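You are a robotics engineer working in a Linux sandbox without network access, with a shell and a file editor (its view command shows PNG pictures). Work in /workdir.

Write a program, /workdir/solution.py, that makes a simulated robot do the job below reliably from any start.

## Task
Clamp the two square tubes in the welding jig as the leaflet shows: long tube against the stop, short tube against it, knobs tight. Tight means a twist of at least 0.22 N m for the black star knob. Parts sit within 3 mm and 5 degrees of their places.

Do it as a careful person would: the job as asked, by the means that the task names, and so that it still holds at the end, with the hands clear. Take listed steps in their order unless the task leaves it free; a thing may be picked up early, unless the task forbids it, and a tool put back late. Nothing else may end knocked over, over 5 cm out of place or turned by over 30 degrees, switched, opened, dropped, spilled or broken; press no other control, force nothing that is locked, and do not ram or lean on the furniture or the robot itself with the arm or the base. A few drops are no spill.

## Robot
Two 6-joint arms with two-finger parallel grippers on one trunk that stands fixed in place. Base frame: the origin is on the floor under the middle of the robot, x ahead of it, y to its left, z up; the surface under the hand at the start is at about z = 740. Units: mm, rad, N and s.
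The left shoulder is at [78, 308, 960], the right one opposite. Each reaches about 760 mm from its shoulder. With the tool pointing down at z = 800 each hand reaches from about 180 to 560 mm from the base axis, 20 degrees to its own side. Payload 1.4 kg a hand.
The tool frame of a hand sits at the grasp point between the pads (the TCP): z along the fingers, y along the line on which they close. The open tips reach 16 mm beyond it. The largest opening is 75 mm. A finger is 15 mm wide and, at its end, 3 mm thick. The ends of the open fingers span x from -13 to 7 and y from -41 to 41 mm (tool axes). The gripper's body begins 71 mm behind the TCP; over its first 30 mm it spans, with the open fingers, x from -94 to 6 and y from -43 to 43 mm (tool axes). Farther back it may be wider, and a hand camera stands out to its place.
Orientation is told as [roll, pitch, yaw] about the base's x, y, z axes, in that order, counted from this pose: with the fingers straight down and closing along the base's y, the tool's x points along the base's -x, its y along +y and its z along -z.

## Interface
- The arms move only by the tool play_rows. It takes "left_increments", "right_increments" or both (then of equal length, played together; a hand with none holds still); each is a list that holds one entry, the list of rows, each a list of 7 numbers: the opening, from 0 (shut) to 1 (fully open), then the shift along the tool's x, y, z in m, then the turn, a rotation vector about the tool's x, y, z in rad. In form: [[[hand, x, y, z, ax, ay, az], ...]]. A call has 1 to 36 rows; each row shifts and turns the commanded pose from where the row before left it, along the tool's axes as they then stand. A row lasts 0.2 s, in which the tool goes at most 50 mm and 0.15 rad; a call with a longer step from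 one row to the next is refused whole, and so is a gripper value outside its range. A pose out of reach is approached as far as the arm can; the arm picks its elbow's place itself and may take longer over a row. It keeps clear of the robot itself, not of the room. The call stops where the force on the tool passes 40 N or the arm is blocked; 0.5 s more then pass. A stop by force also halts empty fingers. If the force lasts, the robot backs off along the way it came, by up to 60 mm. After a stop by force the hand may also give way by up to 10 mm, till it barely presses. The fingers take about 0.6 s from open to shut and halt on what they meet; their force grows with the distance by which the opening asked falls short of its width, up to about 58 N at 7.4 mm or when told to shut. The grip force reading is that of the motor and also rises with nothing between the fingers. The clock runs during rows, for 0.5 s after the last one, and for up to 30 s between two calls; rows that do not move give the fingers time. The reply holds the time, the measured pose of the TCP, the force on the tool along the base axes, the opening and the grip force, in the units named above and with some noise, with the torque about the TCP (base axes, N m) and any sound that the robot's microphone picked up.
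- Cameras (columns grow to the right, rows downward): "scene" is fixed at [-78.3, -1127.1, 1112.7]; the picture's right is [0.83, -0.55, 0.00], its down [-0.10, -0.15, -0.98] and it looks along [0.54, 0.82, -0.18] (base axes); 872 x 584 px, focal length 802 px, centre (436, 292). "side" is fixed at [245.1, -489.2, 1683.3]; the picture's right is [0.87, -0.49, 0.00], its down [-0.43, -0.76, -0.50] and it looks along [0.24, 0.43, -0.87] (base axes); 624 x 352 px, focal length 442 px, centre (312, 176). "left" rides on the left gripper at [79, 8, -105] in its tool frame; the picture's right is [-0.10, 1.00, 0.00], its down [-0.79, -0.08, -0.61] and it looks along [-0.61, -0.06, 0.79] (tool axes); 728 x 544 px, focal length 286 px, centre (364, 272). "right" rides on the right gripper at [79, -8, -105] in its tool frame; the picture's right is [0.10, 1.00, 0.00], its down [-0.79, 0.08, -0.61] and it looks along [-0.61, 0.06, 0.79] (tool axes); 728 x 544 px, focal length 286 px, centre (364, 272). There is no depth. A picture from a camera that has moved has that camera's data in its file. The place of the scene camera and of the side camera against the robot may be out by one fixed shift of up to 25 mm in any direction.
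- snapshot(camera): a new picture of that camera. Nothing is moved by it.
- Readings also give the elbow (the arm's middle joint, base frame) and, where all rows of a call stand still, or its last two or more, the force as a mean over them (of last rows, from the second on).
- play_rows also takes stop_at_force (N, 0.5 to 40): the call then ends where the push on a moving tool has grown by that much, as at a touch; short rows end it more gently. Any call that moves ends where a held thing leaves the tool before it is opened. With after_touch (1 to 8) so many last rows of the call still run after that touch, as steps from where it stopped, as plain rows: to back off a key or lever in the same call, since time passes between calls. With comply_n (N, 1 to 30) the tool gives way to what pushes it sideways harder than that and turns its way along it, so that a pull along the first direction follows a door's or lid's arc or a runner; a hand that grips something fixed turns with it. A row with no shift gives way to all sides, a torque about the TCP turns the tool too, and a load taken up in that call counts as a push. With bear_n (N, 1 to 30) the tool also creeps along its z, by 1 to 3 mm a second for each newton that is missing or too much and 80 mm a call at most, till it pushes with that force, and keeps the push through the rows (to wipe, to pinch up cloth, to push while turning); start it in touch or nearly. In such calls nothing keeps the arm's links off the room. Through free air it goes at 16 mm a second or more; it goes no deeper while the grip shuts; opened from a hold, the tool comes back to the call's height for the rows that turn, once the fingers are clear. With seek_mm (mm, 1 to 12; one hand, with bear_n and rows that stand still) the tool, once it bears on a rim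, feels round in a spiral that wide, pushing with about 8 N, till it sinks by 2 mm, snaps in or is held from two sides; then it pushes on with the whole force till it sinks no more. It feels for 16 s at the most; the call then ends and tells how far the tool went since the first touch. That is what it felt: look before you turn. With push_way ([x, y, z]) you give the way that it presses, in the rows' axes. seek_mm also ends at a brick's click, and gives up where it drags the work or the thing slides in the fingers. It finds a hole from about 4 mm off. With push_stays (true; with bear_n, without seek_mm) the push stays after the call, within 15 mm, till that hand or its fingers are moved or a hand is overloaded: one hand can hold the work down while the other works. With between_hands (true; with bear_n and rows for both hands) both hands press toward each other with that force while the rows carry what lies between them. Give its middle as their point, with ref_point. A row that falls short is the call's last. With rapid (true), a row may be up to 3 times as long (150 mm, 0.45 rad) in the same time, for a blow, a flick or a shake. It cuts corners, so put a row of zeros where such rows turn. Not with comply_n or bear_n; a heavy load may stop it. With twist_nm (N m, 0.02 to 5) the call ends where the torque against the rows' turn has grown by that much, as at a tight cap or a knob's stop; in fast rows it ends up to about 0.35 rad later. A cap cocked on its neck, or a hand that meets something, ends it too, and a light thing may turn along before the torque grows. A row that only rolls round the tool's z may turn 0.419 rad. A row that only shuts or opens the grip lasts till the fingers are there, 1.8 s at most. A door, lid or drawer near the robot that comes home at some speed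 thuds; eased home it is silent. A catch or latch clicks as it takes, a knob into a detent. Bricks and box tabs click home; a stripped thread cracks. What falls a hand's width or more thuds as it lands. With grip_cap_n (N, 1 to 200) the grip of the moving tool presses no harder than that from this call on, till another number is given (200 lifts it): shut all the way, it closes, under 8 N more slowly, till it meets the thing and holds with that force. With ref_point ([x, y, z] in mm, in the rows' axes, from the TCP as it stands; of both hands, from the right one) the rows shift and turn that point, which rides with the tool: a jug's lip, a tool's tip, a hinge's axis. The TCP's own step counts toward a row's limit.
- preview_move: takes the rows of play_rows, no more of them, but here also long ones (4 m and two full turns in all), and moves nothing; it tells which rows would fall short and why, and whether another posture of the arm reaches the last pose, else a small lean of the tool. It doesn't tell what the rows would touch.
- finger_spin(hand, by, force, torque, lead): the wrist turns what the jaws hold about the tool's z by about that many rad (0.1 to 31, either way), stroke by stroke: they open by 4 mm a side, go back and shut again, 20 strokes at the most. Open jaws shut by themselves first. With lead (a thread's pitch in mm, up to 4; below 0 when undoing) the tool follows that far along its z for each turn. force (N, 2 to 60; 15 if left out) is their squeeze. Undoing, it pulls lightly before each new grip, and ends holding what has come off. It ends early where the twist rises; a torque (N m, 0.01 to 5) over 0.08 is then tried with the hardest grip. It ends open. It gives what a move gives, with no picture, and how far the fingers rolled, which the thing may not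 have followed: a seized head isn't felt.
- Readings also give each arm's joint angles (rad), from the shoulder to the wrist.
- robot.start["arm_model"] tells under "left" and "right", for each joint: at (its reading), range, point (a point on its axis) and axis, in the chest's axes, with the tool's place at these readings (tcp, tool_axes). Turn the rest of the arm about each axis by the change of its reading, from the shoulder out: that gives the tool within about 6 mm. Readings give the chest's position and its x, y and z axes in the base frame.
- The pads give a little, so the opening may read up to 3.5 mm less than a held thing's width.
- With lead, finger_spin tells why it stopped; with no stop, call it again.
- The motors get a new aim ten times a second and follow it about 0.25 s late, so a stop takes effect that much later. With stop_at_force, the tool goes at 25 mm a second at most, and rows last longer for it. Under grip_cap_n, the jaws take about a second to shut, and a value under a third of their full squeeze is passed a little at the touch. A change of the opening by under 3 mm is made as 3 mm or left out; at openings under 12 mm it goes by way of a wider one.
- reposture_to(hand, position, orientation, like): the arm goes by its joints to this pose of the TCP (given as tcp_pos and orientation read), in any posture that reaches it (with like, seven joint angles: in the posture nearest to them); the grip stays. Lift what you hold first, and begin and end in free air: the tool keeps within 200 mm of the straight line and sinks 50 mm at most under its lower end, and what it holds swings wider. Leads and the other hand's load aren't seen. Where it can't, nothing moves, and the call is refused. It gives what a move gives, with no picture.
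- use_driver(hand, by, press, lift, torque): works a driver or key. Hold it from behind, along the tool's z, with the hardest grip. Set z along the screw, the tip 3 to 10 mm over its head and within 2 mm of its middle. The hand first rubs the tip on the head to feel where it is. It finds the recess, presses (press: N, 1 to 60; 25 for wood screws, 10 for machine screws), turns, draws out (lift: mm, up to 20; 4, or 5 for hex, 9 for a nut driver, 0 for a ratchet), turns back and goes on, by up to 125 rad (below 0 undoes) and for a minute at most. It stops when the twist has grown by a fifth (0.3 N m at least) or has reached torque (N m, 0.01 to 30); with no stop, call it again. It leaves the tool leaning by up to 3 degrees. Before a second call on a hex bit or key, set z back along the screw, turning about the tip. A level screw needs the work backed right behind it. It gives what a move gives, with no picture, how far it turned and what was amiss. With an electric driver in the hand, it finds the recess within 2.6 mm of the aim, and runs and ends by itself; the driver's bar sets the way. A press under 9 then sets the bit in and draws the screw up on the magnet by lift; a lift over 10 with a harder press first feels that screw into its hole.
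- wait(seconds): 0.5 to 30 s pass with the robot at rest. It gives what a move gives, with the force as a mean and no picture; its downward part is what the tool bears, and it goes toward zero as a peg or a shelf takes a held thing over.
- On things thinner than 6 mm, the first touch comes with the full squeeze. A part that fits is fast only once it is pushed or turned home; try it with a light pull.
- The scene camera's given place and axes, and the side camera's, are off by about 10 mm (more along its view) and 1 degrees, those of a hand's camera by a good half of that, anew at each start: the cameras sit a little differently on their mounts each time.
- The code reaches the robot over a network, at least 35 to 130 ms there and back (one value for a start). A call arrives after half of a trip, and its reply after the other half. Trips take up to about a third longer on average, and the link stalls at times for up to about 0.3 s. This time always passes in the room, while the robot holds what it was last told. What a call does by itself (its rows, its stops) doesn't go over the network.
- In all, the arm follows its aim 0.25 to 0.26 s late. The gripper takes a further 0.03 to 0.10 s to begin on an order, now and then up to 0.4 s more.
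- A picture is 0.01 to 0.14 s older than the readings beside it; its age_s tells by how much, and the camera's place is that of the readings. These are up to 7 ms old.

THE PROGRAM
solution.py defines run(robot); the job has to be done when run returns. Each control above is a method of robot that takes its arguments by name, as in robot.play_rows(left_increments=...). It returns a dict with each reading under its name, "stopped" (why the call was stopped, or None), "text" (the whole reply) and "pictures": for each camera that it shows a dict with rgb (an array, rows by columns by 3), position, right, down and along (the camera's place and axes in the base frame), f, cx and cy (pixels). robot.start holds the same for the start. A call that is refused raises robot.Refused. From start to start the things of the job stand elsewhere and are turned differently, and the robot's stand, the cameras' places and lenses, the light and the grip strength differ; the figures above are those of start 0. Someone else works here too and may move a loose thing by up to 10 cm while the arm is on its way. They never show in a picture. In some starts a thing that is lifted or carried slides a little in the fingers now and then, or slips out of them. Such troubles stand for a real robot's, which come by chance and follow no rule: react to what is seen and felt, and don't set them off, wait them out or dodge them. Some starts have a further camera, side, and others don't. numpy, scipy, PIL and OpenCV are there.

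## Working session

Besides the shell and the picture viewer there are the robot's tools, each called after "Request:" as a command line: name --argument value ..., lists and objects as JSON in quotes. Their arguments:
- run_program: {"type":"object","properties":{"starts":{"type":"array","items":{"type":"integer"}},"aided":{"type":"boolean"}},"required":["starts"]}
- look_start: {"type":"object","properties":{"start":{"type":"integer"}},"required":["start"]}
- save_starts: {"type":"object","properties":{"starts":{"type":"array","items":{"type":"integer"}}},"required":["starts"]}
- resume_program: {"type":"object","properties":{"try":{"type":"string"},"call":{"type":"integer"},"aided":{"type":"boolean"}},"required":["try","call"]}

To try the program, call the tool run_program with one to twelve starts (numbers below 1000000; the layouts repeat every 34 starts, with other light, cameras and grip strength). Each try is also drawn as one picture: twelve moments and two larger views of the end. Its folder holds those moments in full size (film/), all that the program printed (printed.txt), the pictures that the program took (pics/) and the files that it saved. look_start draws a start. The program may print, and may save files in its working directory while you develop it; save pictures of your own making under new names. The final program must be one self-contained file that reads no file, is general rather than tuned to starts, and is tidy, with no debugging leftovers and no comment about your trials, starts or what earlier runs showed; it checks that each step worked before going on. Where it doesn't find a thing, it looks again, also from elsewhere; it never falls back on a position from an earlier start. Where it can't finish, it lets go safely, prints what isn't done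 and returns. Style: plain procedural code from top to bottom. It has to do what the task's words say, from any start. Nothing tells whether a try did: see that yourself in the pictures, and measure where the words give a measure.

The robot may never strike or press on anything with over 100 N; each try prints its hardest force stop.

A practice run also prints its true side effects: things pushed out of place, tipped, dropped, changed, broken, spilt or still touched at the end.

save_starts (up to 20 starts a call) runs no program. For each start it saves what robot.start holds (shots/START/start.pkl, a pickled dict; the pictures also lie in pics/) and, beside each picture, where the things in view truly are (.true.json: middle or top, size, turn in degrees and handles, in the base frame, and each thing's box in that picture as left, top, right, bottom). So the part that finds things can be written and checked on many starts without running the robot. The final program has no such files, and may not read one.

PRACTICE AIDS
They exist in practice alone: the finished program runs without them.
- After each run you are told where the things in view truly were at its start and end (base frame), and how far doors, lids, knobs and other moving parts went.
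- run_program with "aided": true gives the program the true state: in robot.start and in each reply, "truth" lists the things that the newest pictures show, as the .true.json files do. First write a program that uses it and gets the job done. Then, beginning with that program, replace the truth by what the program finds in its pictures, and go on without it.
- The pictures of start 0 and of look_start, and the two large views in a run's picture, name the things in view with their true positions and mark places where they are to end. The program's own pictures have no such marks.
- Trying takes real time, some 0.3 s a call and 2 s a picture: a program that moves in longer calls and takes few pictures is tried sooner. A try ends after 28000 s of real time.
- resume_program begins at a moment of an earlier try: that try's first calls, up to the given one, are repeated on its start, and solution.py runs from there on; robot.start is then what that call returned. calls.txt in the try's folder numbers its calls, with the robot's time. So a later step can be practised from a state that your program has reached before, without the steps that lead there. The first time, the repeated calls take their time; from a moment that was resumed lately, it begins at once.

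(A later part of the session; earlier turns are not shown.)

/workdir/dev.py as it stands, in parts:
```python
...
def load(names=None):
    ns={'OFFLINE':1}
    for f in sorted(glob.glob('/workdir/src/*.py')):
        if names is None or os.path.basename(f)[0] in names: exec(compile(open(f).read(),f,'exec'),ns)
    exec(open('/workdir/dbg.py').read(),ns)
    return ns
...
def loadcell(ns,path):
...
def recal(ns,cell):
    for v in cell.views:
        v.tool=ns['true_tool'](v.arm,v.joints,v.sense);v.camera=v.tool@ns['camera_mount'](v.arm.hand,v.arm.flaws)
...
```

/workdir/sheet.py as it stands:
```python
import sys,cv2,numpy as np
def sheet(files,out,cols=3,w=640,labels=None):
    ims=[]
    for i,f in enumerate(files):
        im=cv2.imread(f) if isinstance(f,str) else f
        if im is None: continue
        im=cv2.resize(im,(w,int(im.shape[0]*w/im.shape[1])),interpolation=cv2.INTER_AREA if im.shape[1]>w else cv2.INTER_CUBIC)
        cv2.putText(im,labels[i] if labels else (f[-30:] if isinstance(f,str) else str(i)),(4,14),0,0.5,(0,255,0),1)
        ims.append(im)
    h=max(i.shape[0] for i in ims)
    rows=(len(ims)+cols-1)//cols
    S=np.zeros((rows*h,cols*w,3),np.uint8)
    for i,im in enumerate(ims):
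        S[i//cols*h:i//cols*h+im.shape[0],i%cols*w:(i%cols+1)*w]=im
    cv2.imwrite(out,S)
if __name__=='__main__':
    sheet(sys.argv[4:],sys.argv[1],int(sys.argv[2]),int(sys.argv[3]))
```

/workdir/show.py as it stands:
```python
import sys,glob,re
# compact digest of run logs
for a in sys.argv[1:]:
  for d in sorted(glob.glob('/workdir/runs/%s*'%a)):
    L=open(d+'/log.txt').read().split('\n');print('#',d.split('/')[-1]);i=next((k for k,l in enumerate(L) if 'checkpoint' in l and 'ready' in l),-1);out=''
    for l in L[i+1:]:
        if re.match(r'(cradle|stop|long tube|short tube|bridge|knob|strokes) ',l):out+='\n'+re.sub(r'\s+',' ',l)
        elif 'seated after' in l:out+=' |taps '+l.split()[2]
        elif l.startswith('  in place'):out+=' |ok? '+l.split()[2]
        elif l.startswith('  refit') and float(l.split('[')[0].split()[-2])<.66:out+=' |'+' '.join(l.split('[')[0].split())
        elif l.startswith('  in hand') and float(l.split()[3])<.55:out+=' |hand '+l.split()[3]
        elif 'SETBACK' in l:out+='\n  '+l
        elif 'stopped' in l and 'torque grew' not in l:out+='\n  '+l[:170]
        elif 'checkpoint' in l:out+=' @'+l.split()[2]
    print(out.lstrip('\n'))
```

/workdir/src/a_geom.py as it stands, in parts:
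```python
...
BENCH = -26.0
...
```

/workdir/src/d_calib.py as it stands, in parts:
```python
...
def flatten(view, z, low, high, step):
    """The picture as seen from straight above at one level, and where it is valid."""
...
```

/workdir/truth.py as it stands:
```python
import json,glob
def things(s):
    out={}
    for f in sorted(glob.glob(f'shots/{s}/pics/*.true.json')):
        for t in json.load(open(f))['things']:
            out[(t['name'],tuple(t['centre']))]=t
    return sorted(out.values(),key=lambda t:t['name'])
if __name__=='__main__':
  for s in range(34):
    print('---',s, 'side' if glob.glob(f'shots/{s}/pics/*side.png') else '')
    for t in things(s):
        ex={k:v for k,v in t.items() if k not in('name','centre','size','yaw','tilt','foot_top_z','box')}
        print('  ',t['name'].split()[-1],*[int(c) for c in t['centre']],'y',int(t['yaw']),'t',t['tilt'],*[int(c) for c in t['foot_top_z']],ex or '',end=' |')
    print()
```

```bash
cd /workdir && python3 show.py 019
```

```text
# 019_start0
cradle left 1.96 direct 22 tilt [-27.64 0.08] [-93.96 453.86 -11.12] 0.37 |refit cradle 0.15 144
  SETBACK the cradle is no longer where it was @107
cradle left 2.26 direct 22 tilt [-28.06 0.6 ] [-19.45 301.69 -9.66] 0.6 |taps 1 |ok? 0.86 @133
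cradle left 3.04 direct 22 tilt [-44.12 0.15] [-20.02 220.96 -9.15] 0.2 |taps 3 |ok? 0.9 @158
cradle left 2.85 direct 22 tilt [-40.18 0.13] [-100.06 221.12 -8.88] 0.22 |hand 0.47 |hand 0.46 |hand 0.47 |hand 0.42 |hand 0.46 |hand 0.48 |hand 0.48 |hand 0.5 |hand 0.46 |hand 0.54 |hand 0.52 |hand 0.5 |hand 0.53 |hand 0.47 |hand 0.39 |hand 0.45 |hand 0.47 |hand 0.52 |taps 22 |ok? 0.42 |ok? 0.29 |ok? 0.3
  SETBACK the cradle is not in its place @251
cradle left 14.51 VIA 38 tilt [-22.34 0.36] [-13.3 -8.63 9.68] 90.34 @275
cradle right 8.71 VIA 38 tilt [30.38 -0.17] [-174.06 -145.61 -16.16] 90.38 |taps 1 @294
cradle left 3.24 direct 22 tilt [-39.91 0.13] [-50.24 101.81 -0.11] 0.16 |hand 0.5 |hand 0.54 |hand 0.54 |hand 0.49 |hand 0.52 |hand 0.48 |hand 0.5 |hand 0.44 |hand 0.52 |hand 0.4 |hand 0.42 |hand 0.53 |hand 0.36 |hand 0.51 |hand 0.46 |hand 0.48 |hand 0.47 |hand 0.45 |hand 0.32 |hand 0.31 |hand 0.33 |hand 0.32
    stopped: stopped in row 17 (left hand): the arm was blocked (hand on something outside); the commanded pose is now the measured one [] |hand 0.33 |hand 0.35 |hand 0.33 |hand 0.35 |hand 0.46 |hand 0.48 |hand 0.52
  SETBACK the cradle doesn't go into its place @413
cradle left 2.92 direct 22 tilt [-42.81 -3.55] [-2.4 10.41 43.69] 3.71 |refit cradle 0.33 194
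  SETBACK the cradle is no longer where it was @415
cradle left 8.53 VIA 22 tilt [-36.55 0.02] [ 2.62 -6.85 14.71] 52.55 |taps 5 @475
cradle left 2.86 direct 22 tilt [-40.06 -0.14] [-50.73 0.2 2.17] 0.15 |hand 0.46 |hand 0.51 |hand 0.45 |hand 0.54 |hand 0.41 |hand 0.47 |hand 0.43 |hand 0.37 |hand 0.4 |hand 0.42 |hand 0.39 |hand 0.43 |hand 0.42 |hand 0.37 |hand 0.39 |hand 0.39 |hand 0.43 |hand 0.44 |hand 0.41 |hand 0.49 |hand 0.42 |hand 0.38 |hand 0.39 |hand 0.4 |hand 0.39 |hand 0.38 |hand 0.38 |hand 0.42 |hand 0.52 |hand 0.38 |hand 0.41 |hand 0.43
  SETBACK the cradle doesn't go into its place |taps 1 @593
cradle left 2.87 direct 22 tilt [-44.77 -0.14] [ -47.99 -102.37 8.05] 0.78 |refit cradle 0.41 120
  SETBACK the cradle is no longer where it was @595
cradle right 8.31 VIA 22 tilt [-42.96 -10.09] [ -43.71 -106.9 13.39] 56.41 |taps 1 @621
cradle left 3.68 direct 22 tilt [-36.04 -0.1 ] [ -50.92 -100.63 -0.37] 0.11 |taps 1 |ok? 0.9 @643
cradle left 3.03 direct 38 tilt [26.24 0.25] [-155.74 462.01 -14.51] 90.24 |taps 1 |ok? 0.87 @661
stop left 3.07 direct 23 tilt [-56.19 0.39] [213.78 262.23 -9.37] 0.44
  SETBACK no free way for the left arm @661
stop left 3.19 direct 23 tilt [-56.19 0.39] [213.78 262.23 -9.37] 0.44
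  SETBACK no free way for the left arm @661
stop left 3.08 direct 23 tilt [-56.19 0.39] [213.78 262.23 -9.37] 0.44
  SETBACK no free way for the left arm @661
stop left 3.44 direct 23 tilt [-56.19 0.39] [213.78 262.23 -9.37] 0.44
  SETBACK no free way for the left arm @661
stop left 3.43 direct 23 tilt [-56.19 0.39] [213.78 262.23 -9.37] 0.44
  SETBACK no free way for the left arm @661
stop left 3.31 direct 23 tilt [-56.19 0.39] [213.78 262.23 -9.37] 0.44
  SETBACK no free way for the left arm @661
stop left 3.18 direct 23 tilt [-56.19 0.39] [213.78 262.23 -9.37] 0.44
  SETBACK no free way for the left arm @661
stop left 3.62 direct 23 tilt [-56.19 0.39] [213.78 262.23 -9.37] 0.44
  SETBACK no free way for the left arm @661
stop left 3.77 direct 23 tilt [-56.19 0.39] [213.78 262.23 -9.37] 0.44
  SETBACK no free way for the left arm @661
stop left 3.54 direct 23 tilt [-56.19 0.39] [213.78 262.23 -9.37] 0.44
  SETBACK no free way for the left arm @661
stop left 3.57 direct 23 tilt [-56.19 0.39] [213.78 262.23 -9.37] 0.44
  SETBACK no free way for the left arm @661
stop left 3.4 direct 23 tilt [-56.19 0.39] [213.78 262.23 -9.37] 0.44
  SETBACK no free way for the left arm @661
# 019_start1
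cradle left 1.2 direct 38 tilt [-24.08 -0.29] [-122.19 431.11 -9.87] 0.3 |taps 1 |ok? 0.9 @123
cradle left 1.96 direct 22 tilt [-28.1 -0.4] [161.52 326.43 -10.92] 0.42
    stopped: stopped in row 8 (left hand): the held thing left the tool; the commanded pose is now the measured one []
  SETBACK the cradle slipped out of the fingers @133
cradle left 2.5 direct 38 tilt [-40.37 -0.04] [-19.99 218.73 -7.61] 0.37 |taps 1 |ok? 0.89 @181
cradle left 1.39 direct 38 tilt [-7.76 0.08] [-19.78 298.49 -7.54] 0.26 |taps 1 |ok? 0.88 @199
cradle left inf direct 38 tilt [0. 0.] [116.64 204.95 -11.73] 52.64
  SETBACK no grip takes the cradle to its place @199
cradle left inf direct 38 tilt [0. 0.] [116.64 204.95 -11.73] 52.64
  SETBACK no grip takes the cradle to its place @199
cradle left inf direct 38 tilt [0. 0.] [116.64 204.95 -11.73] 52.64
  SETBACK no grip takes the cradle to its place @199
cradle left inf direct 38 tilt [0. 0.] [116.64 204.95 -11.73] 52.64
  SETBACK no grip takes the cradle to its place @199
cradle left inf direct 38 tilt [0. 0.] [116.64 204.95 -11.73] 52.64
  SETBACK no grip takes the cradle to its place @199
cradle left inf direct 38 tilt [0. 0.] [116.64 204.95 -11.73] 52.64
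  SETBACK no grip takes the cradle to its place @199
cradle left inf direct 38 tilt [0. 0.] [116.64 204.95 -11.73] 52.64
  SETBACK no grip takes the cradle to its place @199
cradle left inf direct 38 tilt [0. 0.] [116.64 204.95 -11.73] 52.64
  SETBACK no grip takes the cradle to its place @199
cradle left inf direct 38 tilt [0. 0.] [116.64 204.95 -11.73] 52.64
  SETBACK no grip takes the cradle to its place @199
cradle left inf direct 38 tilt [0. 0.] [116.64 204.95 -11.73] 52.64
  SETBACK no grip takes the cradle to its place @199
cradle left inf direct 38 tilt [0. 0.] [116.64 204.95 -11.73] 52.64
  SETBACK no grip takes the cradle to its place @199
cradle left inf direct 38 tilt [0. 0.] [116.64 204.95 -11.73] 52.64
  SETBACK no grip takes the cradle to its place @199
# 019_start2
cradle left 1.59 direct 22 tilt [-15.99 -0.79] [-189.17 295.85 -10.84] 0.79 |taps 1 |ok? 0.92 @123
cradle left 1.82 direct 22 tilt [-19.71 0.55] [-20.16 218.86 -8.63] 0.62 |taps 1 |ok? 0.89 @141
cradle left 0.79 direct 38 tilt [-8. 0.07] [-209.06 85.66 -10.35] 0.07 |hand 0.52 |hand 0.52 |hand 0.51
  SETBACK the cradle doesn't go into its place
    stopped: stopped in row 12 (left hand): the held thing left the tool; the commanded pose is now the measured one [] @244
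cradle left 1.23 direct 38 tilt [-7.81 0.07] [-20.1 298.52 -9.49] 0.21 |taps 5 |ok? 0.9 @284
cradle left 7.73 VIA 38 tilt [-1.71 0.26] [-170.55 0.59 -16.06] 90.29 @298
cradle left 2.8 direct 38 tilt [37.46 -0.1 ] [-158.71 41.21 -16.23] 89.46 |taps 1 |ok? 0.9 @316
stop left 0.64 direct 23 tilt [-23.7 -0.27] [ 59.59 258.44 -9.7 ] 0.41 |taps 1 |ok? 0.92 @335
long tube right 9.84 VIA 25 tilt [-41.48 -8.77] [ 82.13 -296.48 4.75] 0.25 @350
long tube left 2.4 direct 25 tilt [17.63 -0.11] [-168.27 5.89 -14.52] 0.38 |taps 1 |ok? 0.85 @371
short tube right 4.07 direct 25 tilt [-53.92 0.45] [ 16.43 -295.58 4.19] 0.46 |taps 1 |ok? 0.93 @392
bridge left 2.28 direct 22 tilt [-36.05 -0.03] [ -42.52 -253.78 -7.63] 0.06 |taps 1 |ok? 0.91 @414
knob left 0.33 direct 31.5 tilt [-11.86 0.43] [-203.3 -231.75 -25.68] 0.45 |taps 1
strokes left 0.93 100.0 280.0 tilt [-12. 0.] [ 2.43 0. 27.64] |ok? 0.78 @524
knob left 1.03 direct 31.5 tilt [-32.43 0.21] [-140.74 -375.72 -6.32] 0.48 |hand 0.49 |taps 2
strokes left 1.03 110.0 290.0 tilt [-16. 0.] [ 2.89 0. 27.45] |ok? 0.79 @629
# 019_start22
cradle left 0.39 direct 38 tilt [ 0.2 -0.19] [-82.74 404.48 -10.18] 0.28 |taps 1 |ok? 0.79 @123
cradle left 0.68 direct 38 tilt [-3.61 -0.27] [-19.92 299.32 -8.8 ] 0.47 |taps 1 |ok? 0.83 @141
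cradle left 0.61 direct 38 tilt [0. 0.01] [-19.84 219.24 -8.85] 0.01 |taps 2 |ok? 0.91 @163
cradle left 1.17 direct 38 tilt [-28.69 -0.18] [139.75 339.23 -9.77] 0.72 |taps 1 |ok? 0.86 @182
stop left 0.25 direct 23 tilt [-7.55 0.18] [ 60.17 259.22 -8.65] 0.49 |taps 1 |ok? 0.93 @201
long tube left 2.16 direct 25 tilt [-41.58 -1.63] [ 78.94 -295.36 1.88] 1.68 |refit long tube 0.41 155
  SETBACK the long tube is no longer where it was @203
long tube right 3.78 direct 25 tilt [-42.02 1.85] [ 50.26 -304.25 1.56] 1.85 |taps 1 |ok? 0.91 @232
short tube left 2.2 direct 25 tilt [-18.05 -1.49] [ 14.3 -295.16 2.48] 1.49 |taps 1 |ok? 0.9 |ok? 0.84 @257
bridge left 1.33 direct 22 tilt [-20.03 -0.92] [ -51.61 -295.21 -9.53] 0.92 |taps 1 |ok? 0.88 @276
knob left 0.2 direct 31.5 tilt [-3.51 -0.28] [-216. -223.77 -25.86] 0.56
    stopped: None ["left hand out of reach, approached as far as the arm can: row 1 (row 1: the arm would meet the robot's body; short by 8.0 mm and 0.0 rad)"] |taps 1
strokes left 0.79 100.0 280.0 tilt [-4. 0.] [ 1.49 0. 27.91] |ok? 0.7 @382
knob left 0.75 direct 31.5 tilt [-28.31 -0.02] [-141.96 -411.59 -7.31] 0.31 |taps 2
strokes left 0.8 120.0 300.0 tilt [-4. 0.] [ 1.49 0. 27.91] |ok? 0.78 @487
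```

```bash
cd /workdir && sed -n '/checkpoint 158/,/checkpoint 251/p' runs/019_start0/log.txt | grep -v "^  plate" | cut -c1-120 | head -48; echo ....; sed -n '/checkpoint 141/,/checkpoint 244/p' runs/019_start2/log.txt | grep -v "^  plate" | cut -c1-120 | head -42; ls -la --time-style=full-iso runs/019_*/solution.py runs/019_*/log.txt runs/018*/log.txt | cut -c30-
```

```text
== checkpoint 158 cradle t 266.7 83.7 views 64 cpu 48.03
cradle left 2.85 direct 22 tilt [-40.18   0.13] [-100.06  221.12   -8.88] 0.22
  refit cradle 0.88 120 [ 2.04  0.32  0.04  0.02 -0.17 -0.33]
  at grip [ 0.83 -1.7  -0.2  -0.16 -0.16  0.02] [0.  0.1 1.1]
  closed [ 1.13 -1.68 -0.41 -0.15 -0.22  0.12] 21.6 [-0.3  0.   0.7] 57.7
  in hand None 0.71 122 [ 1.4  -0.    0.17  0.47 -3.5   0.1 ] width 21.4
    stage -11.0 [ 3.33  0.66 14.79 -0.22 -0.28 -0.02] [-1.5  1.   1.1]
  in hand None 0.78 119 [ 0.2  -0.08 -0.06  0.54  0.54 -0.19] width 21.4
  in hand 15.13 0.47 93 [ 0.6   0.04 -0.43 -0.   12.06 -0.08] width 21.4
  touch off [ 3.95  5.22 19.08 12.4   0.34  0.1 ]
    stage -11.0 [ 1.06 -0.08 18.08 -0.19 -0.1   0.05] [0.8 0.3 1.5]
  in hand None 0.75 119 [ -0.22  -0.    -0.3   -0.14 -11.8    0.36] width 21.4
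  in hand 15.05 0.46 98 [ 1.41  0.22 -1.45 -0.28 11.98  0.97] width 21.4
  touch off [ 0.18 -0.37 18.52 -0.06 -1.33 -0.72]
    stage -11.0 [ 2.74 -0.03 18.46  0.05 -0.22  0.32] [1.  1.2 1.6]
  in hand None 0.75 120 [ -1.27  -0.09   0.13  -0.11 -12.22  -1.03] width 21.4
  in hand 15.02 0.47 96 [ 1.2  -0.13 -1.15  0.17 11.31 -0.64] width 21.4
  touch off [ 0.8  -0.1  18.66 -0.85  0.92  1.5 ]
    stage -11.0 [ 1.65  0.48 18.28 -0.17 -0.15  0.29] [-1.6  1.9  1.1]
  in hand None 0.69 119 [ -1.24   0.05   0.61   0.03 -11.34   0.26] width 21.4
  in hand 15.08 0.42 89 [ 0.94  0.02 -0.6  -0.22 12.62 -0.19] width 21.4
  touch off [  1.41  -4.    15.45 -11.51  -0.38  -0.09]
    stage -11.0 [ 1.57  0.83 14.76  0.   -0.24  0.05] [-2.1  1.6 -0.6]
  in hand None 0.71 119 [-0.09 -0.    0.37  0.03  0.36  0.15] width 21.4
  in hand 15.01 0.59 100 [ 2.07  0.09 -0.55 -0.66 16.47  0.14] width 21.4
  touch off [-0.62  5.57 19.52 16.9  -0.8   0.52]
    stage -11.0 [ 0.68  7.6  12.04  2.07  0.52  1.24] [-1.2  2.6  1.3]
    stage -7.0 [ 0.69  7.5  11.75  1.83  0.68  1.24] [-2.1  2.3  2.6]
  in hand None 0.46 107 [-0.64 -0.06 -0.8  -0.2  -0.42 -0.58] width 21.4
    stage -11.0 [ 1.56 -3.58 19.06 -1.07 -0.76 -0.56] [0.6 0.4 0.4]
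  in hand None 0.71 123 [ -1.86   0.1    0.47   0.33 -12.5    0.42] width 21.4
  in hand 15.31 0.48 77 [ 1.53 -0.18  2.01 -0.03 14.85 -0.51] width 21.4
  touch off [ 1.45 -8.81 18.96  1.27 -0.61 -0.62]
    stage -11.0 [ 2.13 -4.36 19.15 -0.83 -0.73 -0.58] [-0.2  0.5 -0.1]
  in hand None 0.78 123 [ -1.49   0.08  -0.39   0.16 -13.84   0.54] width 21.4
  in hand 15.29 0.48 76 [ 1.02 -0.12  2.04 -0.16 15.1  -0.29] width 21.4
  touch off [ 0.62 -8.79 18.58  0.46 -0.99 -0.69]
    stage -11.0 [-0.39 -2.63 17.09 -0.54 -0.46 -0.54] [-1.2  0.1  0.3]
  in hand None 0.62 129 [ 1.65 -0.03  1.76  0.28 -6.86  0.24] width 21.4
  in hand 15.44 0.5 49 [-2.54  0.09 -3.78  0.05 -2.72  0.18] width 21.4
  touch off [ -0.06  -3.8   16.45 -10.13  -0.55  -1.12]
    stage -11.0 [ 1.11 -1.38 15.33 -0.45 -0.16 -0.2 ] [-1.   1.6 -0.4]
  in hand None 0.75 123 [-0.15 -0.01 -0.09 -0.23 -6.07 -0.07] width 21.4
  in hand 15.5 0.46 98 [-1.87  0.   -2.65 -0.04  6.34 -0.25] width 21.4
  touch off [-0.29  1.63 18.68 -0.14 -0.13  0.25]
    stage -11.0 [ 1.01 -1.13 19.51 -0.37 -0.03 -0.28] [-0.9  0.7  1.8]
  in hand None 0.77 125 [ 2.32 -0.01  2.93  0.24 -5.09  0.17] width 21.4
  in hand 15.17 0.6 114 [ 2.03 -0.01 -3.47 -0.14 10.74 -0.69] width 21.4
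....
== checkpoint 141 cradle t 241.8 84.6 views 57 cpu 38.94
cradle left 0.79 direct 38 tilt [-8.    0.07] [-209.06   85.66  -10.35] 0.07
  refit cradle 0.88 195 [ 1.5  -0.67 -0.13 -0.19 -0.11 -0.26]
  at grip [ 1.8   0.06  0.69  0.08 -0.02  0.02] [0.1 0.5 0. ]
  closed [ 1.71 -0.23  0.2  -0.09 -0.12 -0.  ] 37.6 [ 0.2 -0.1  1.8] 52.4
  in hand None 0.82 183 [ 0.39 -0.26  0.01 -0.29  0.98 -0.  ] width 37.6
    stage -11.0 [ 2.48 -0.51 14.57 -0.11 -0.52 -0.1 ] [ 0.2 -0.2  1.1]
  in hand None 0.82 183 [ 0.   -0.06 -0.05  0.08  0.36 -0.14] width 37.6
  in hand 15.74 0.74 86 [-0.06  0.46 -0.31 -0.76 13.97 -0.02] width 37.6
  touch off [ 0.34 -0.16 16.43  0.53 13.69  0.15]
    stage -11.0 [-0.67  1.12 14.95  0.03 -0.13  0.02] [-1.   1.  -0.8]
  in hand None 0.81 183 [  0.16  -0.42   0.17   0.37 -14.76  -0.22] width 37.6
  in hand 16.06 0.75 135 [ 0.94  0.11 -1.87  0.1  -0.5  -0.23] width 37.6
  touch off [  0.97  -0.24  15.99  -0.76 -15.46   0.45]
    stage -11.0 [ 0.6   0.2  15.94  0.08 -0.2  -0.14] [0.1 1.  1.8]
  in hand None 0.77 186 [-0.47 -0.11  0.9   0.35  1.92  0.28] width 37.6
  in hand 16.01 0.55 96 [ 0.84  0.1  -0.69 -0.23 18.71 -0.09] width 37.6
  touch off [-4.44 -0.73 17.67  0.28 20.46 -0.35]
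    stage -11.0 [-2.41  0.99 15.85 -0.06  0.26 -0.07] [-0.9  0.2  2.1]
  in hand None 0.81 185 [ -1.09  -0.13   0.71   0.07 -19.68   0.24] width 37.6
  in hand 15.81 0.85 72 [ 0.07  0.05 -0.33  0.02 -0.27  0.17] width 37.6
  touch off [  3.62   0.24  15.9   -0.28 -19.84  -0.31]
    stage -11.0 [ 0.53  0.79 15.61  0.07 -0.33 -0.08] [-1.6  0.3  0.7]
  in hand None 0.8 184 [-0.24 -0.03  0.57  0.01  0.18 -0.04] width 37.6
  in hand 15.83 0.72 67 [ 0.38  0.24 -1.19 -0.5   4.93 -0.14] width 37.6
  touch off [-0.99 -0.58 16.39  0.57  4.78  0.14]
    stage -11.0 [ 1.04  0.64 16.74 -0.12 -0.49  0.16] [ 0.4 -0.6  1.8]
  in hand None 0.8 183 [-0.31 -0.2   0.65  0.16 -4.69 -0.03] width 37.6
  in hand 15.84 0.71 92 [ 0.48  0.59 -0.15 -0.96 19.2   0.32] width 37.6
  touch off [-0.43 -0.15 17.14  0.82 13.91 -0.1 ]
    stage -11.0 [-2.57  1.17 15.38 -0.05  0.21 -0.09] [-1.2  1.4  1.5]
  in hand None 0.81 183 [ -0.58  -0.53   0.3    0.59 -19.62  -0.47] width 37.6
  in hand 16.06 0.75 117 [ 0.43  0.04 -1.04  0.11 -0.65 -0.17] width 37.6
  touch off [  2.07   0.8   16.05  -1.19 -20.03   0.83]
    stage -11.0 [ 0.38  0.65 16.36  0.09 -0.41 -0.21] [-1.3  0.   1.1]
  in hand None 0.8 183 [-0.35 -0.08  0.98  0.23  0.6   0.44] width 37.6
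  in hand 15.51 0.61 60 [-0.42  0.14  0.14 -0.13  9.16 -0.17] width 37.6
  touch off [-0.21 -1.93 16.54  0.12  9.34 -0.57]
    stage -11.0 [ 0.26  0.94 15.97 -0.2  -0.5   0.21] [-0.5  0.4  0.6]
  in hand None 0.83 183 [ 0.09 -0.17  0.3   0.1  -8.82  0.09] width 37.6
  in hand 15.6 0.72 97 [ 0.61  0.25 -0.72 -0.27 20.67 -0.06] width 37.6
  touch off [-0.8   0.17 16.64  0.14 11.28  0.02]
4 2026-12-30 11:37:30.048794337 +0000 runs/018_start22/log.txt
7 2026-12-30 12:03:48.820860927 +0000 runs/019_start0/log.txt
6 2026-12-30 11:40:25.342307987 +0000 runs/019_start0/solution.py
9 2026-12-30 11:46:31.252817164 +0000 runs/019_start1/log.txt
6 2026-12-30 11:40:24.657618677 +0000 runs/019_start1/solution.py
5 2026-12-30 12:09:53.460876307 +0000 runs/019_start2/log.txt
6 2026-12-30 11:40:25.170622894 +0000 runs/019_start2/solution.py
1 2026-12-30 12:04:00.536861421 +0000 runs/019_start22/log.txt
6 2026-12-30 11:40:24.255227609 +0000 runs/019_start22/solution.py
```

```bash
cd /workdir && python3 - <<'E'
from truth import things
import numpy as np
for s in range(34):
    T=things(s);pl=np.array([t for t in T if 'plate' in t['name']][0]['centre'])
    L=[t for t in T if 'leaflet' in t['name']]
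    if L: print(s,np.array(L[0]['centre'])-pl,L[0]['size'],L[0]['yaw'],L[0]['tilt'],L[0]['foot_top_z'],end=' | ')
    far=[(t['name'].split()[-1],(np.array(t['centre'])-pl)[:2].astype(int).tolist()) for t in T if 'leaflet' not in t['name'] and t['centre'][0]-pl[0]>150]
    print(pl[:2],far)
E
sed -n '/checkpoint 123/,/checkpoint 133/p' runs/019_start1/log.txt | cut -c1-140; sed -n 124,134p runs/019_start1/calls.txt
```

```text
[540. -20.] [('tube', [174, -304]), ('stop', [214, 262])]
[490.  30.] [('cradle', [161, 328])]
[540. 180.] []
[440.  30.] [('stop', [225, 272])]
[490.  80.] [('stop', [216, 257])]
[540. 130.] []
[540.  80.] []
[490. -20.] []
[390.  30.] [('stop', [214, 266])]
[440.  30.] []
[440.  80.] []
[540. 130.] []
[540.  80.] []
[440.  30.] []
[540.  80.] []
[540. 180.] []
[440. 130.] [('cradle', [185, 312])]
[390. 130.] [('tube', [154, -301])]
[490. -20.] [('tube', [155, -310]), ('stop', [234, 258])]
[540. 130.] []
[440. 130.] []
[440. 180.] [('tube', [154, -287])]
[440. 180.] []
[490. 130.] [('cradle', [223, 300])]
[440. 180.] []
[440.  80.] [('stop', [206, 295])]
[390. 130.] [('stop', [151, 355])]
[440.  80.] [('cradle', [171, 354])]
[540.  30.] [('stop', [252, 258])]
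[490. 130.] []
[440.  80.] []
[440.  30.] []
[390. 180.] [('stop', [186, 319])]
[440. -20.] [('stop', [156, 297])]
== checkpoint 123 cradle t 213.1 86.2 views 54 cpu 39.26
cradle left 1.96 direct 22 tilt [-28.1  -0.4] [161.52 326.43 -10.92] 0.42
  refit cradle 0.92 136 [-0.07  0.15 -0.25  0.34  0.05 -0.26]
  at grip [-0.52  0.93 -0.14  0.13  0.19  0.14] [-1.7 -0.5 -0.7]
  closed [-0.62  0.93 -0.15  0.03  0.4   0.22] 21.2 [-1.4  0.7 -0.2] 49.4
  stopped: stopped in row 8 (left hand): the held thing left the tool; the commanded pose is now the measured one []
SETBACK the cradle slipped out of the fingers
== checkpoint 133 stage t 235.4 86.2 views 55 cpu 39.93
124 218.8 s play_rows
125 218.9 s snapshot
126 220.3 s play_rows
127 221.8 s play_rows
128 223.0 s play_rows
129 224.2 s play_rows
130 226.0 s play_rows
131 228.9 s play_rows
132 234.2 s play_rows
133 235.4 s play_rows
134 240.3 s play_rows
```

View /workdir/runs/019_start0/film.png

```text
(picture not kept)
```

```bash
cd /workdir && cat > t18.py <<'E'
from dev import *
from sheet import sheet
ns=load();globals().update(ns)
ims=[]
for p in ['019_start0','019_start1','019_start2','019_start22','009_start38','009_start39','009_start62','009_start66']:
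    c=loadcell(ns,f'runs/{p}/cell.pkl');recal(ns,c)
    low,high=np.array([100.,-420]),np.array([480.,420])
    best=None
    for v in c.views[:52]:
        f,ok=flatten(v,BENCH,low,high,2.)
        s=ok[40:110,60:360].mean()
        if best is None or s>best[0]:best=(s,f,ok)
    im=(255*(best[1][...,::-1]/255.)**.7*best[2][...,None]).astype(np.uint8)[::-1,::-1].copy()
    for x in(200,250,300):cv2.line(im,(0,int((high[0]-x)/2)),(420,int((high[0]-x)/2)),(0,255,0),1)
    for y in(-270,0,222):cv2.line(im,(int((high[1]-y)/2),0),(int((high[1]-y)/2),190),(0,255,255),1)
    cv2.putText(im,p[9:],(4,180),0,.6,(255,255,255),2);ims.append(im)
cv2.imwrite('v/a.png',np.vstack([np.hstack(ims[k:k+2]) for k in range(0,8,2)]))
E
python3 t18.py
```

```text
(no output)
```

View /workdir/v/a.png

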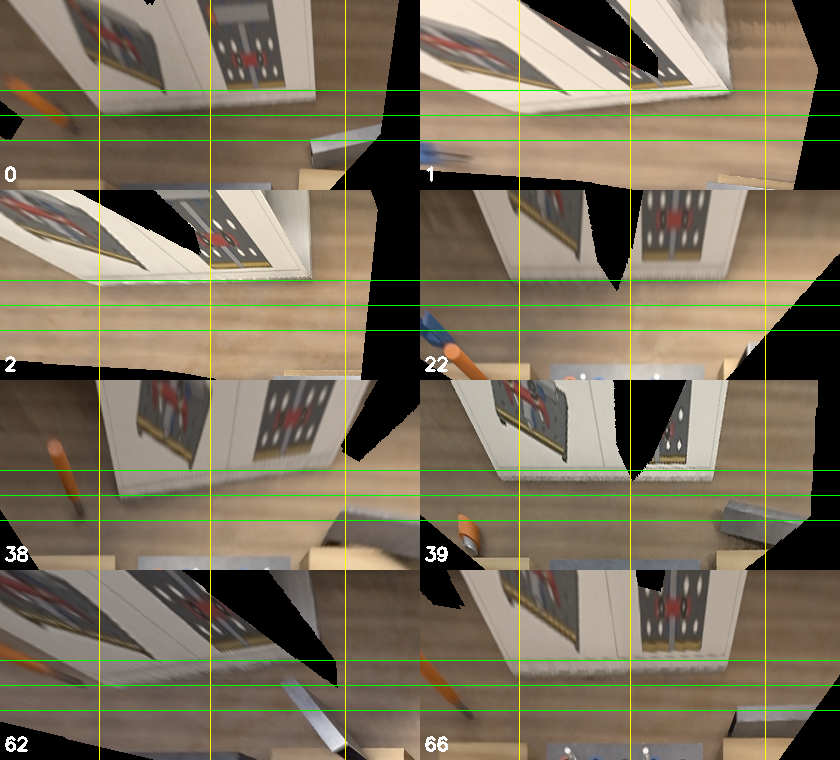

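```bash
cd /workdir && sed -n '/checkpoint 335/,/checkpoint 392/p' runs/019_start2/log.txt | grep -v "^  plate"| cut -c1-130; sed -n '/^strokes/,$p' runs/019_start2/log.txt | grep -E "twist|in place|strokes" | cut -c1-130
```

```text
== checkpoint 335 stop t 584.8 84.6 views 107 cpu 58.5
long tube right 9.84 VIA 25 tilt [-41.48  -8.77] [  82.13 -296.48    4.75] 0.25
  refit long tube 0.95 134 [-0.87 -0.32 -0.34  0.02  0.02 -0.16]
  at grip [ 0.42  0.96  0.45  0.24 -0.1   0.32] [-1.   0.1  0.5]
  closed [-0.11  0.89  1.45  0.22  0.05  0.21] 24.9 [-0.1  0.2  0.6] 52.2
  in hand None 0.76 120 [-0.55 -0.46 -2.37 -0.3   0.05  0.5 ] width 24.9
    stage -3.0 [ 2.13 -2.26 -0.05 -0.51  0.19 -0.28] [-0.9 -0.6 -1.2]
    stage 2.0 [ 2.61 -1.89 -0.44 -0.36  0.09 -0.28] [-0.6 -1.4  1.9]
    stage 7.0 [ 3.24  0.54 -1.09  0.25 -0.29 -0.15] [-1.2 -1.3  2.7]
== checkpoint 350 stage t 600.9 626.8 views 109 cpu 71.39
long tube left 2.4 direct 25 tilt [17.63 -0.11] [-168.27    5.89  -14.52] 0.38
  refit long tube 0.92 150 [ 1.7   1.4  -0.34  0.66 -0.01  0.17]
  at grip [ 0.68  0.04  0.16 -0.14  0.06  0.08] [0.6 0.3 0. ]
  closed [ 0.29  0.53 -0.05  0.04  0.14  0.09] 24.8 [-0.1 -0.5  0.6] 52.0
  in hand None 0.91 70 [ 0.09 -0.25 -0.25 -0.2  -0.09 -0.34] width 24.8
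    stage -11.0 [-1.47  0.72  6.09  0.85  0.27 -0.01] [ 1.4  0.  -2.4]
    stage -7.0 [-1.61  1.13  5.3   0.85  0.27 -0.  ] [ 0.1  0.1 -2. ]
    stage -3.0 [-1.2   0.93  0.69  0.84  0.21  0.01] [-0.3 -0.7 -2.9]
    stage 1.0 [-0.93  0.83 -0.52  0.84  0.2   0.01] [-0.8 -0.1 -1.4]
    stage 5.0 [-0.94  0.83 -0.82  0.84  0.2   0.02] [-0.6  0.3  0.6]
  seated after 1 -0.82
    stage 11.0 [ 0.11  7.81  0.78  0.09 -0.01 -0.01] [ 1.8 -1.1 -2.5]
    stage 15.2 [ 0.31  8.2   2.07 -0.25  0.04 -0.13] [-1.3  0.2 -3.1]
  in place 0.85 209 [ 0.17  0.51  1.44  2.88 -2.55  0.45]
== checkpoint 371 long tube t 666.2 634.9 views 112 cpu 74.4
short tube right 4.07 direct 25 tilt [-53.92   0.45] [  16.43 -295.58    4.19] 0.46
  refit short tube 0.91 120 [ 0.36  0.92 -0.39  0.05 -0.51 -0.19]
  at grip [ 0.29  0.35  0.3   0.26 -0.24 -0.01] [-0.2  0.7 -0.3]
  closed [ 0.13  0.34  0.    0.26 -0.12 -0.03] 24.8 [-1.   0.2 -0.3] 52.4
  in hand None 0.62 23 [ 0.02 -0.05  0.04  0.04 -0.04 -0.26] width 24.8
    stage -11.0 [-0.67 -1.58  9.98 -0.63  0.59  0.1 ] [-0.6 -1.2 -1.5]
    stage -7.0 [-0.8  -1.91  4.09 -0.32  0.57  0.04] [-0.3  0.9 -1.4]
    stage -3.0 [ 0.11 -1.21  3.56 -0.05  0.33  0.05] [ 0.2  0.1 -1.3]
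    stage 1.0 [ 0.58 -1.03 -1.28 -0.28  0.33  0.04] [-2.1 -1.8 -0.8]
    stage 5.0 [ 2.05 -0.62 -2.41 -0.11 -0.2  -0.22] [-0.3 -0.5  0. ]
  seated after 1 -2.41
    stage 11.0 [ 7.7   0.06  0.45 -0.35  0.12  0.03] [-2.3 -0.9  1.1]
    stage 15.2 [ 8.54 -0.11  1.49 -0.9   0.53  0.12] [-2.6 -1.5 -0.2]
  in place 0.93 110 [ 1.45  0.3  -0.78 -0.33 -0.04  0.34]
== checkpoint 392 short tube t 671.7 706.3 views 115 cpu 76.82
strokes left 0.93 100.0 280.0 tilt [-12.   0.] [ 2.43  0.   27.64]
    twist 112.49 0.15 [-1.09 -1.02  0.4   0.02  0.21  1.87] None []
    twist 115.49 0.23 [-1.2  -0.87  0.46 -0.37  0.42  2.46] None []
    twist 118.49 0.36 [-1.18 -0.63  0.4  -0.49  0.29  2.62] None []
    twist 121.49 0.36 [-1.83 -1.48  0.08 -0.35  0.27  2.93] None []
    twist 124.49 0.35 [-1.3  -0.86  0.55 -0.21  0.24  3.22] None []
    twist 127.49 0.33 [-0.85 -0.06  0.54 -0.06  0.21  2.58] None []
    twist 130.49 0.27 [-0.4   0.46  0.42 -0.01  0.23  2.6 ] None []
    twist 133.49 0.37 [-0.23  0.48  0.52 -0.12  0.26  3.35] None []
    twist 136.49 0.48 [-0.16  0.78  0.52 -0.14  0.3   3.82] None []
    twist 139.49 0.53 [-0.45  0.1   0.62 -0.13  0.04  4.26] None []
  in place 0.78 119 [ 0.19 -0.05  0.68  0.21 -1.44 28.66]
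strokes left 1.03 110.0 290.0 tilt [-16.   0.] [ 2.89  0.   27.45]
    twist 146.96 0.25 [-2.21 -0.12 -0.13  0.12  0.35  2.34] None []
    twist 149.96 0.34 [-2.15 -0.05 -0.13  0.02  0.54  3.04] None []
    twist 152.96 0.47 [-2.33 -0.06 -0.12 -0.08  0.53  3.42] None []
    twist 155.96 0.53 [-2.42 -0.18 -0.12 -0.17  0.53  3.86] None []
  in place 0.79 119 [ 0.35 -0.08  0.21  0.2  -1.5  11.44]
```

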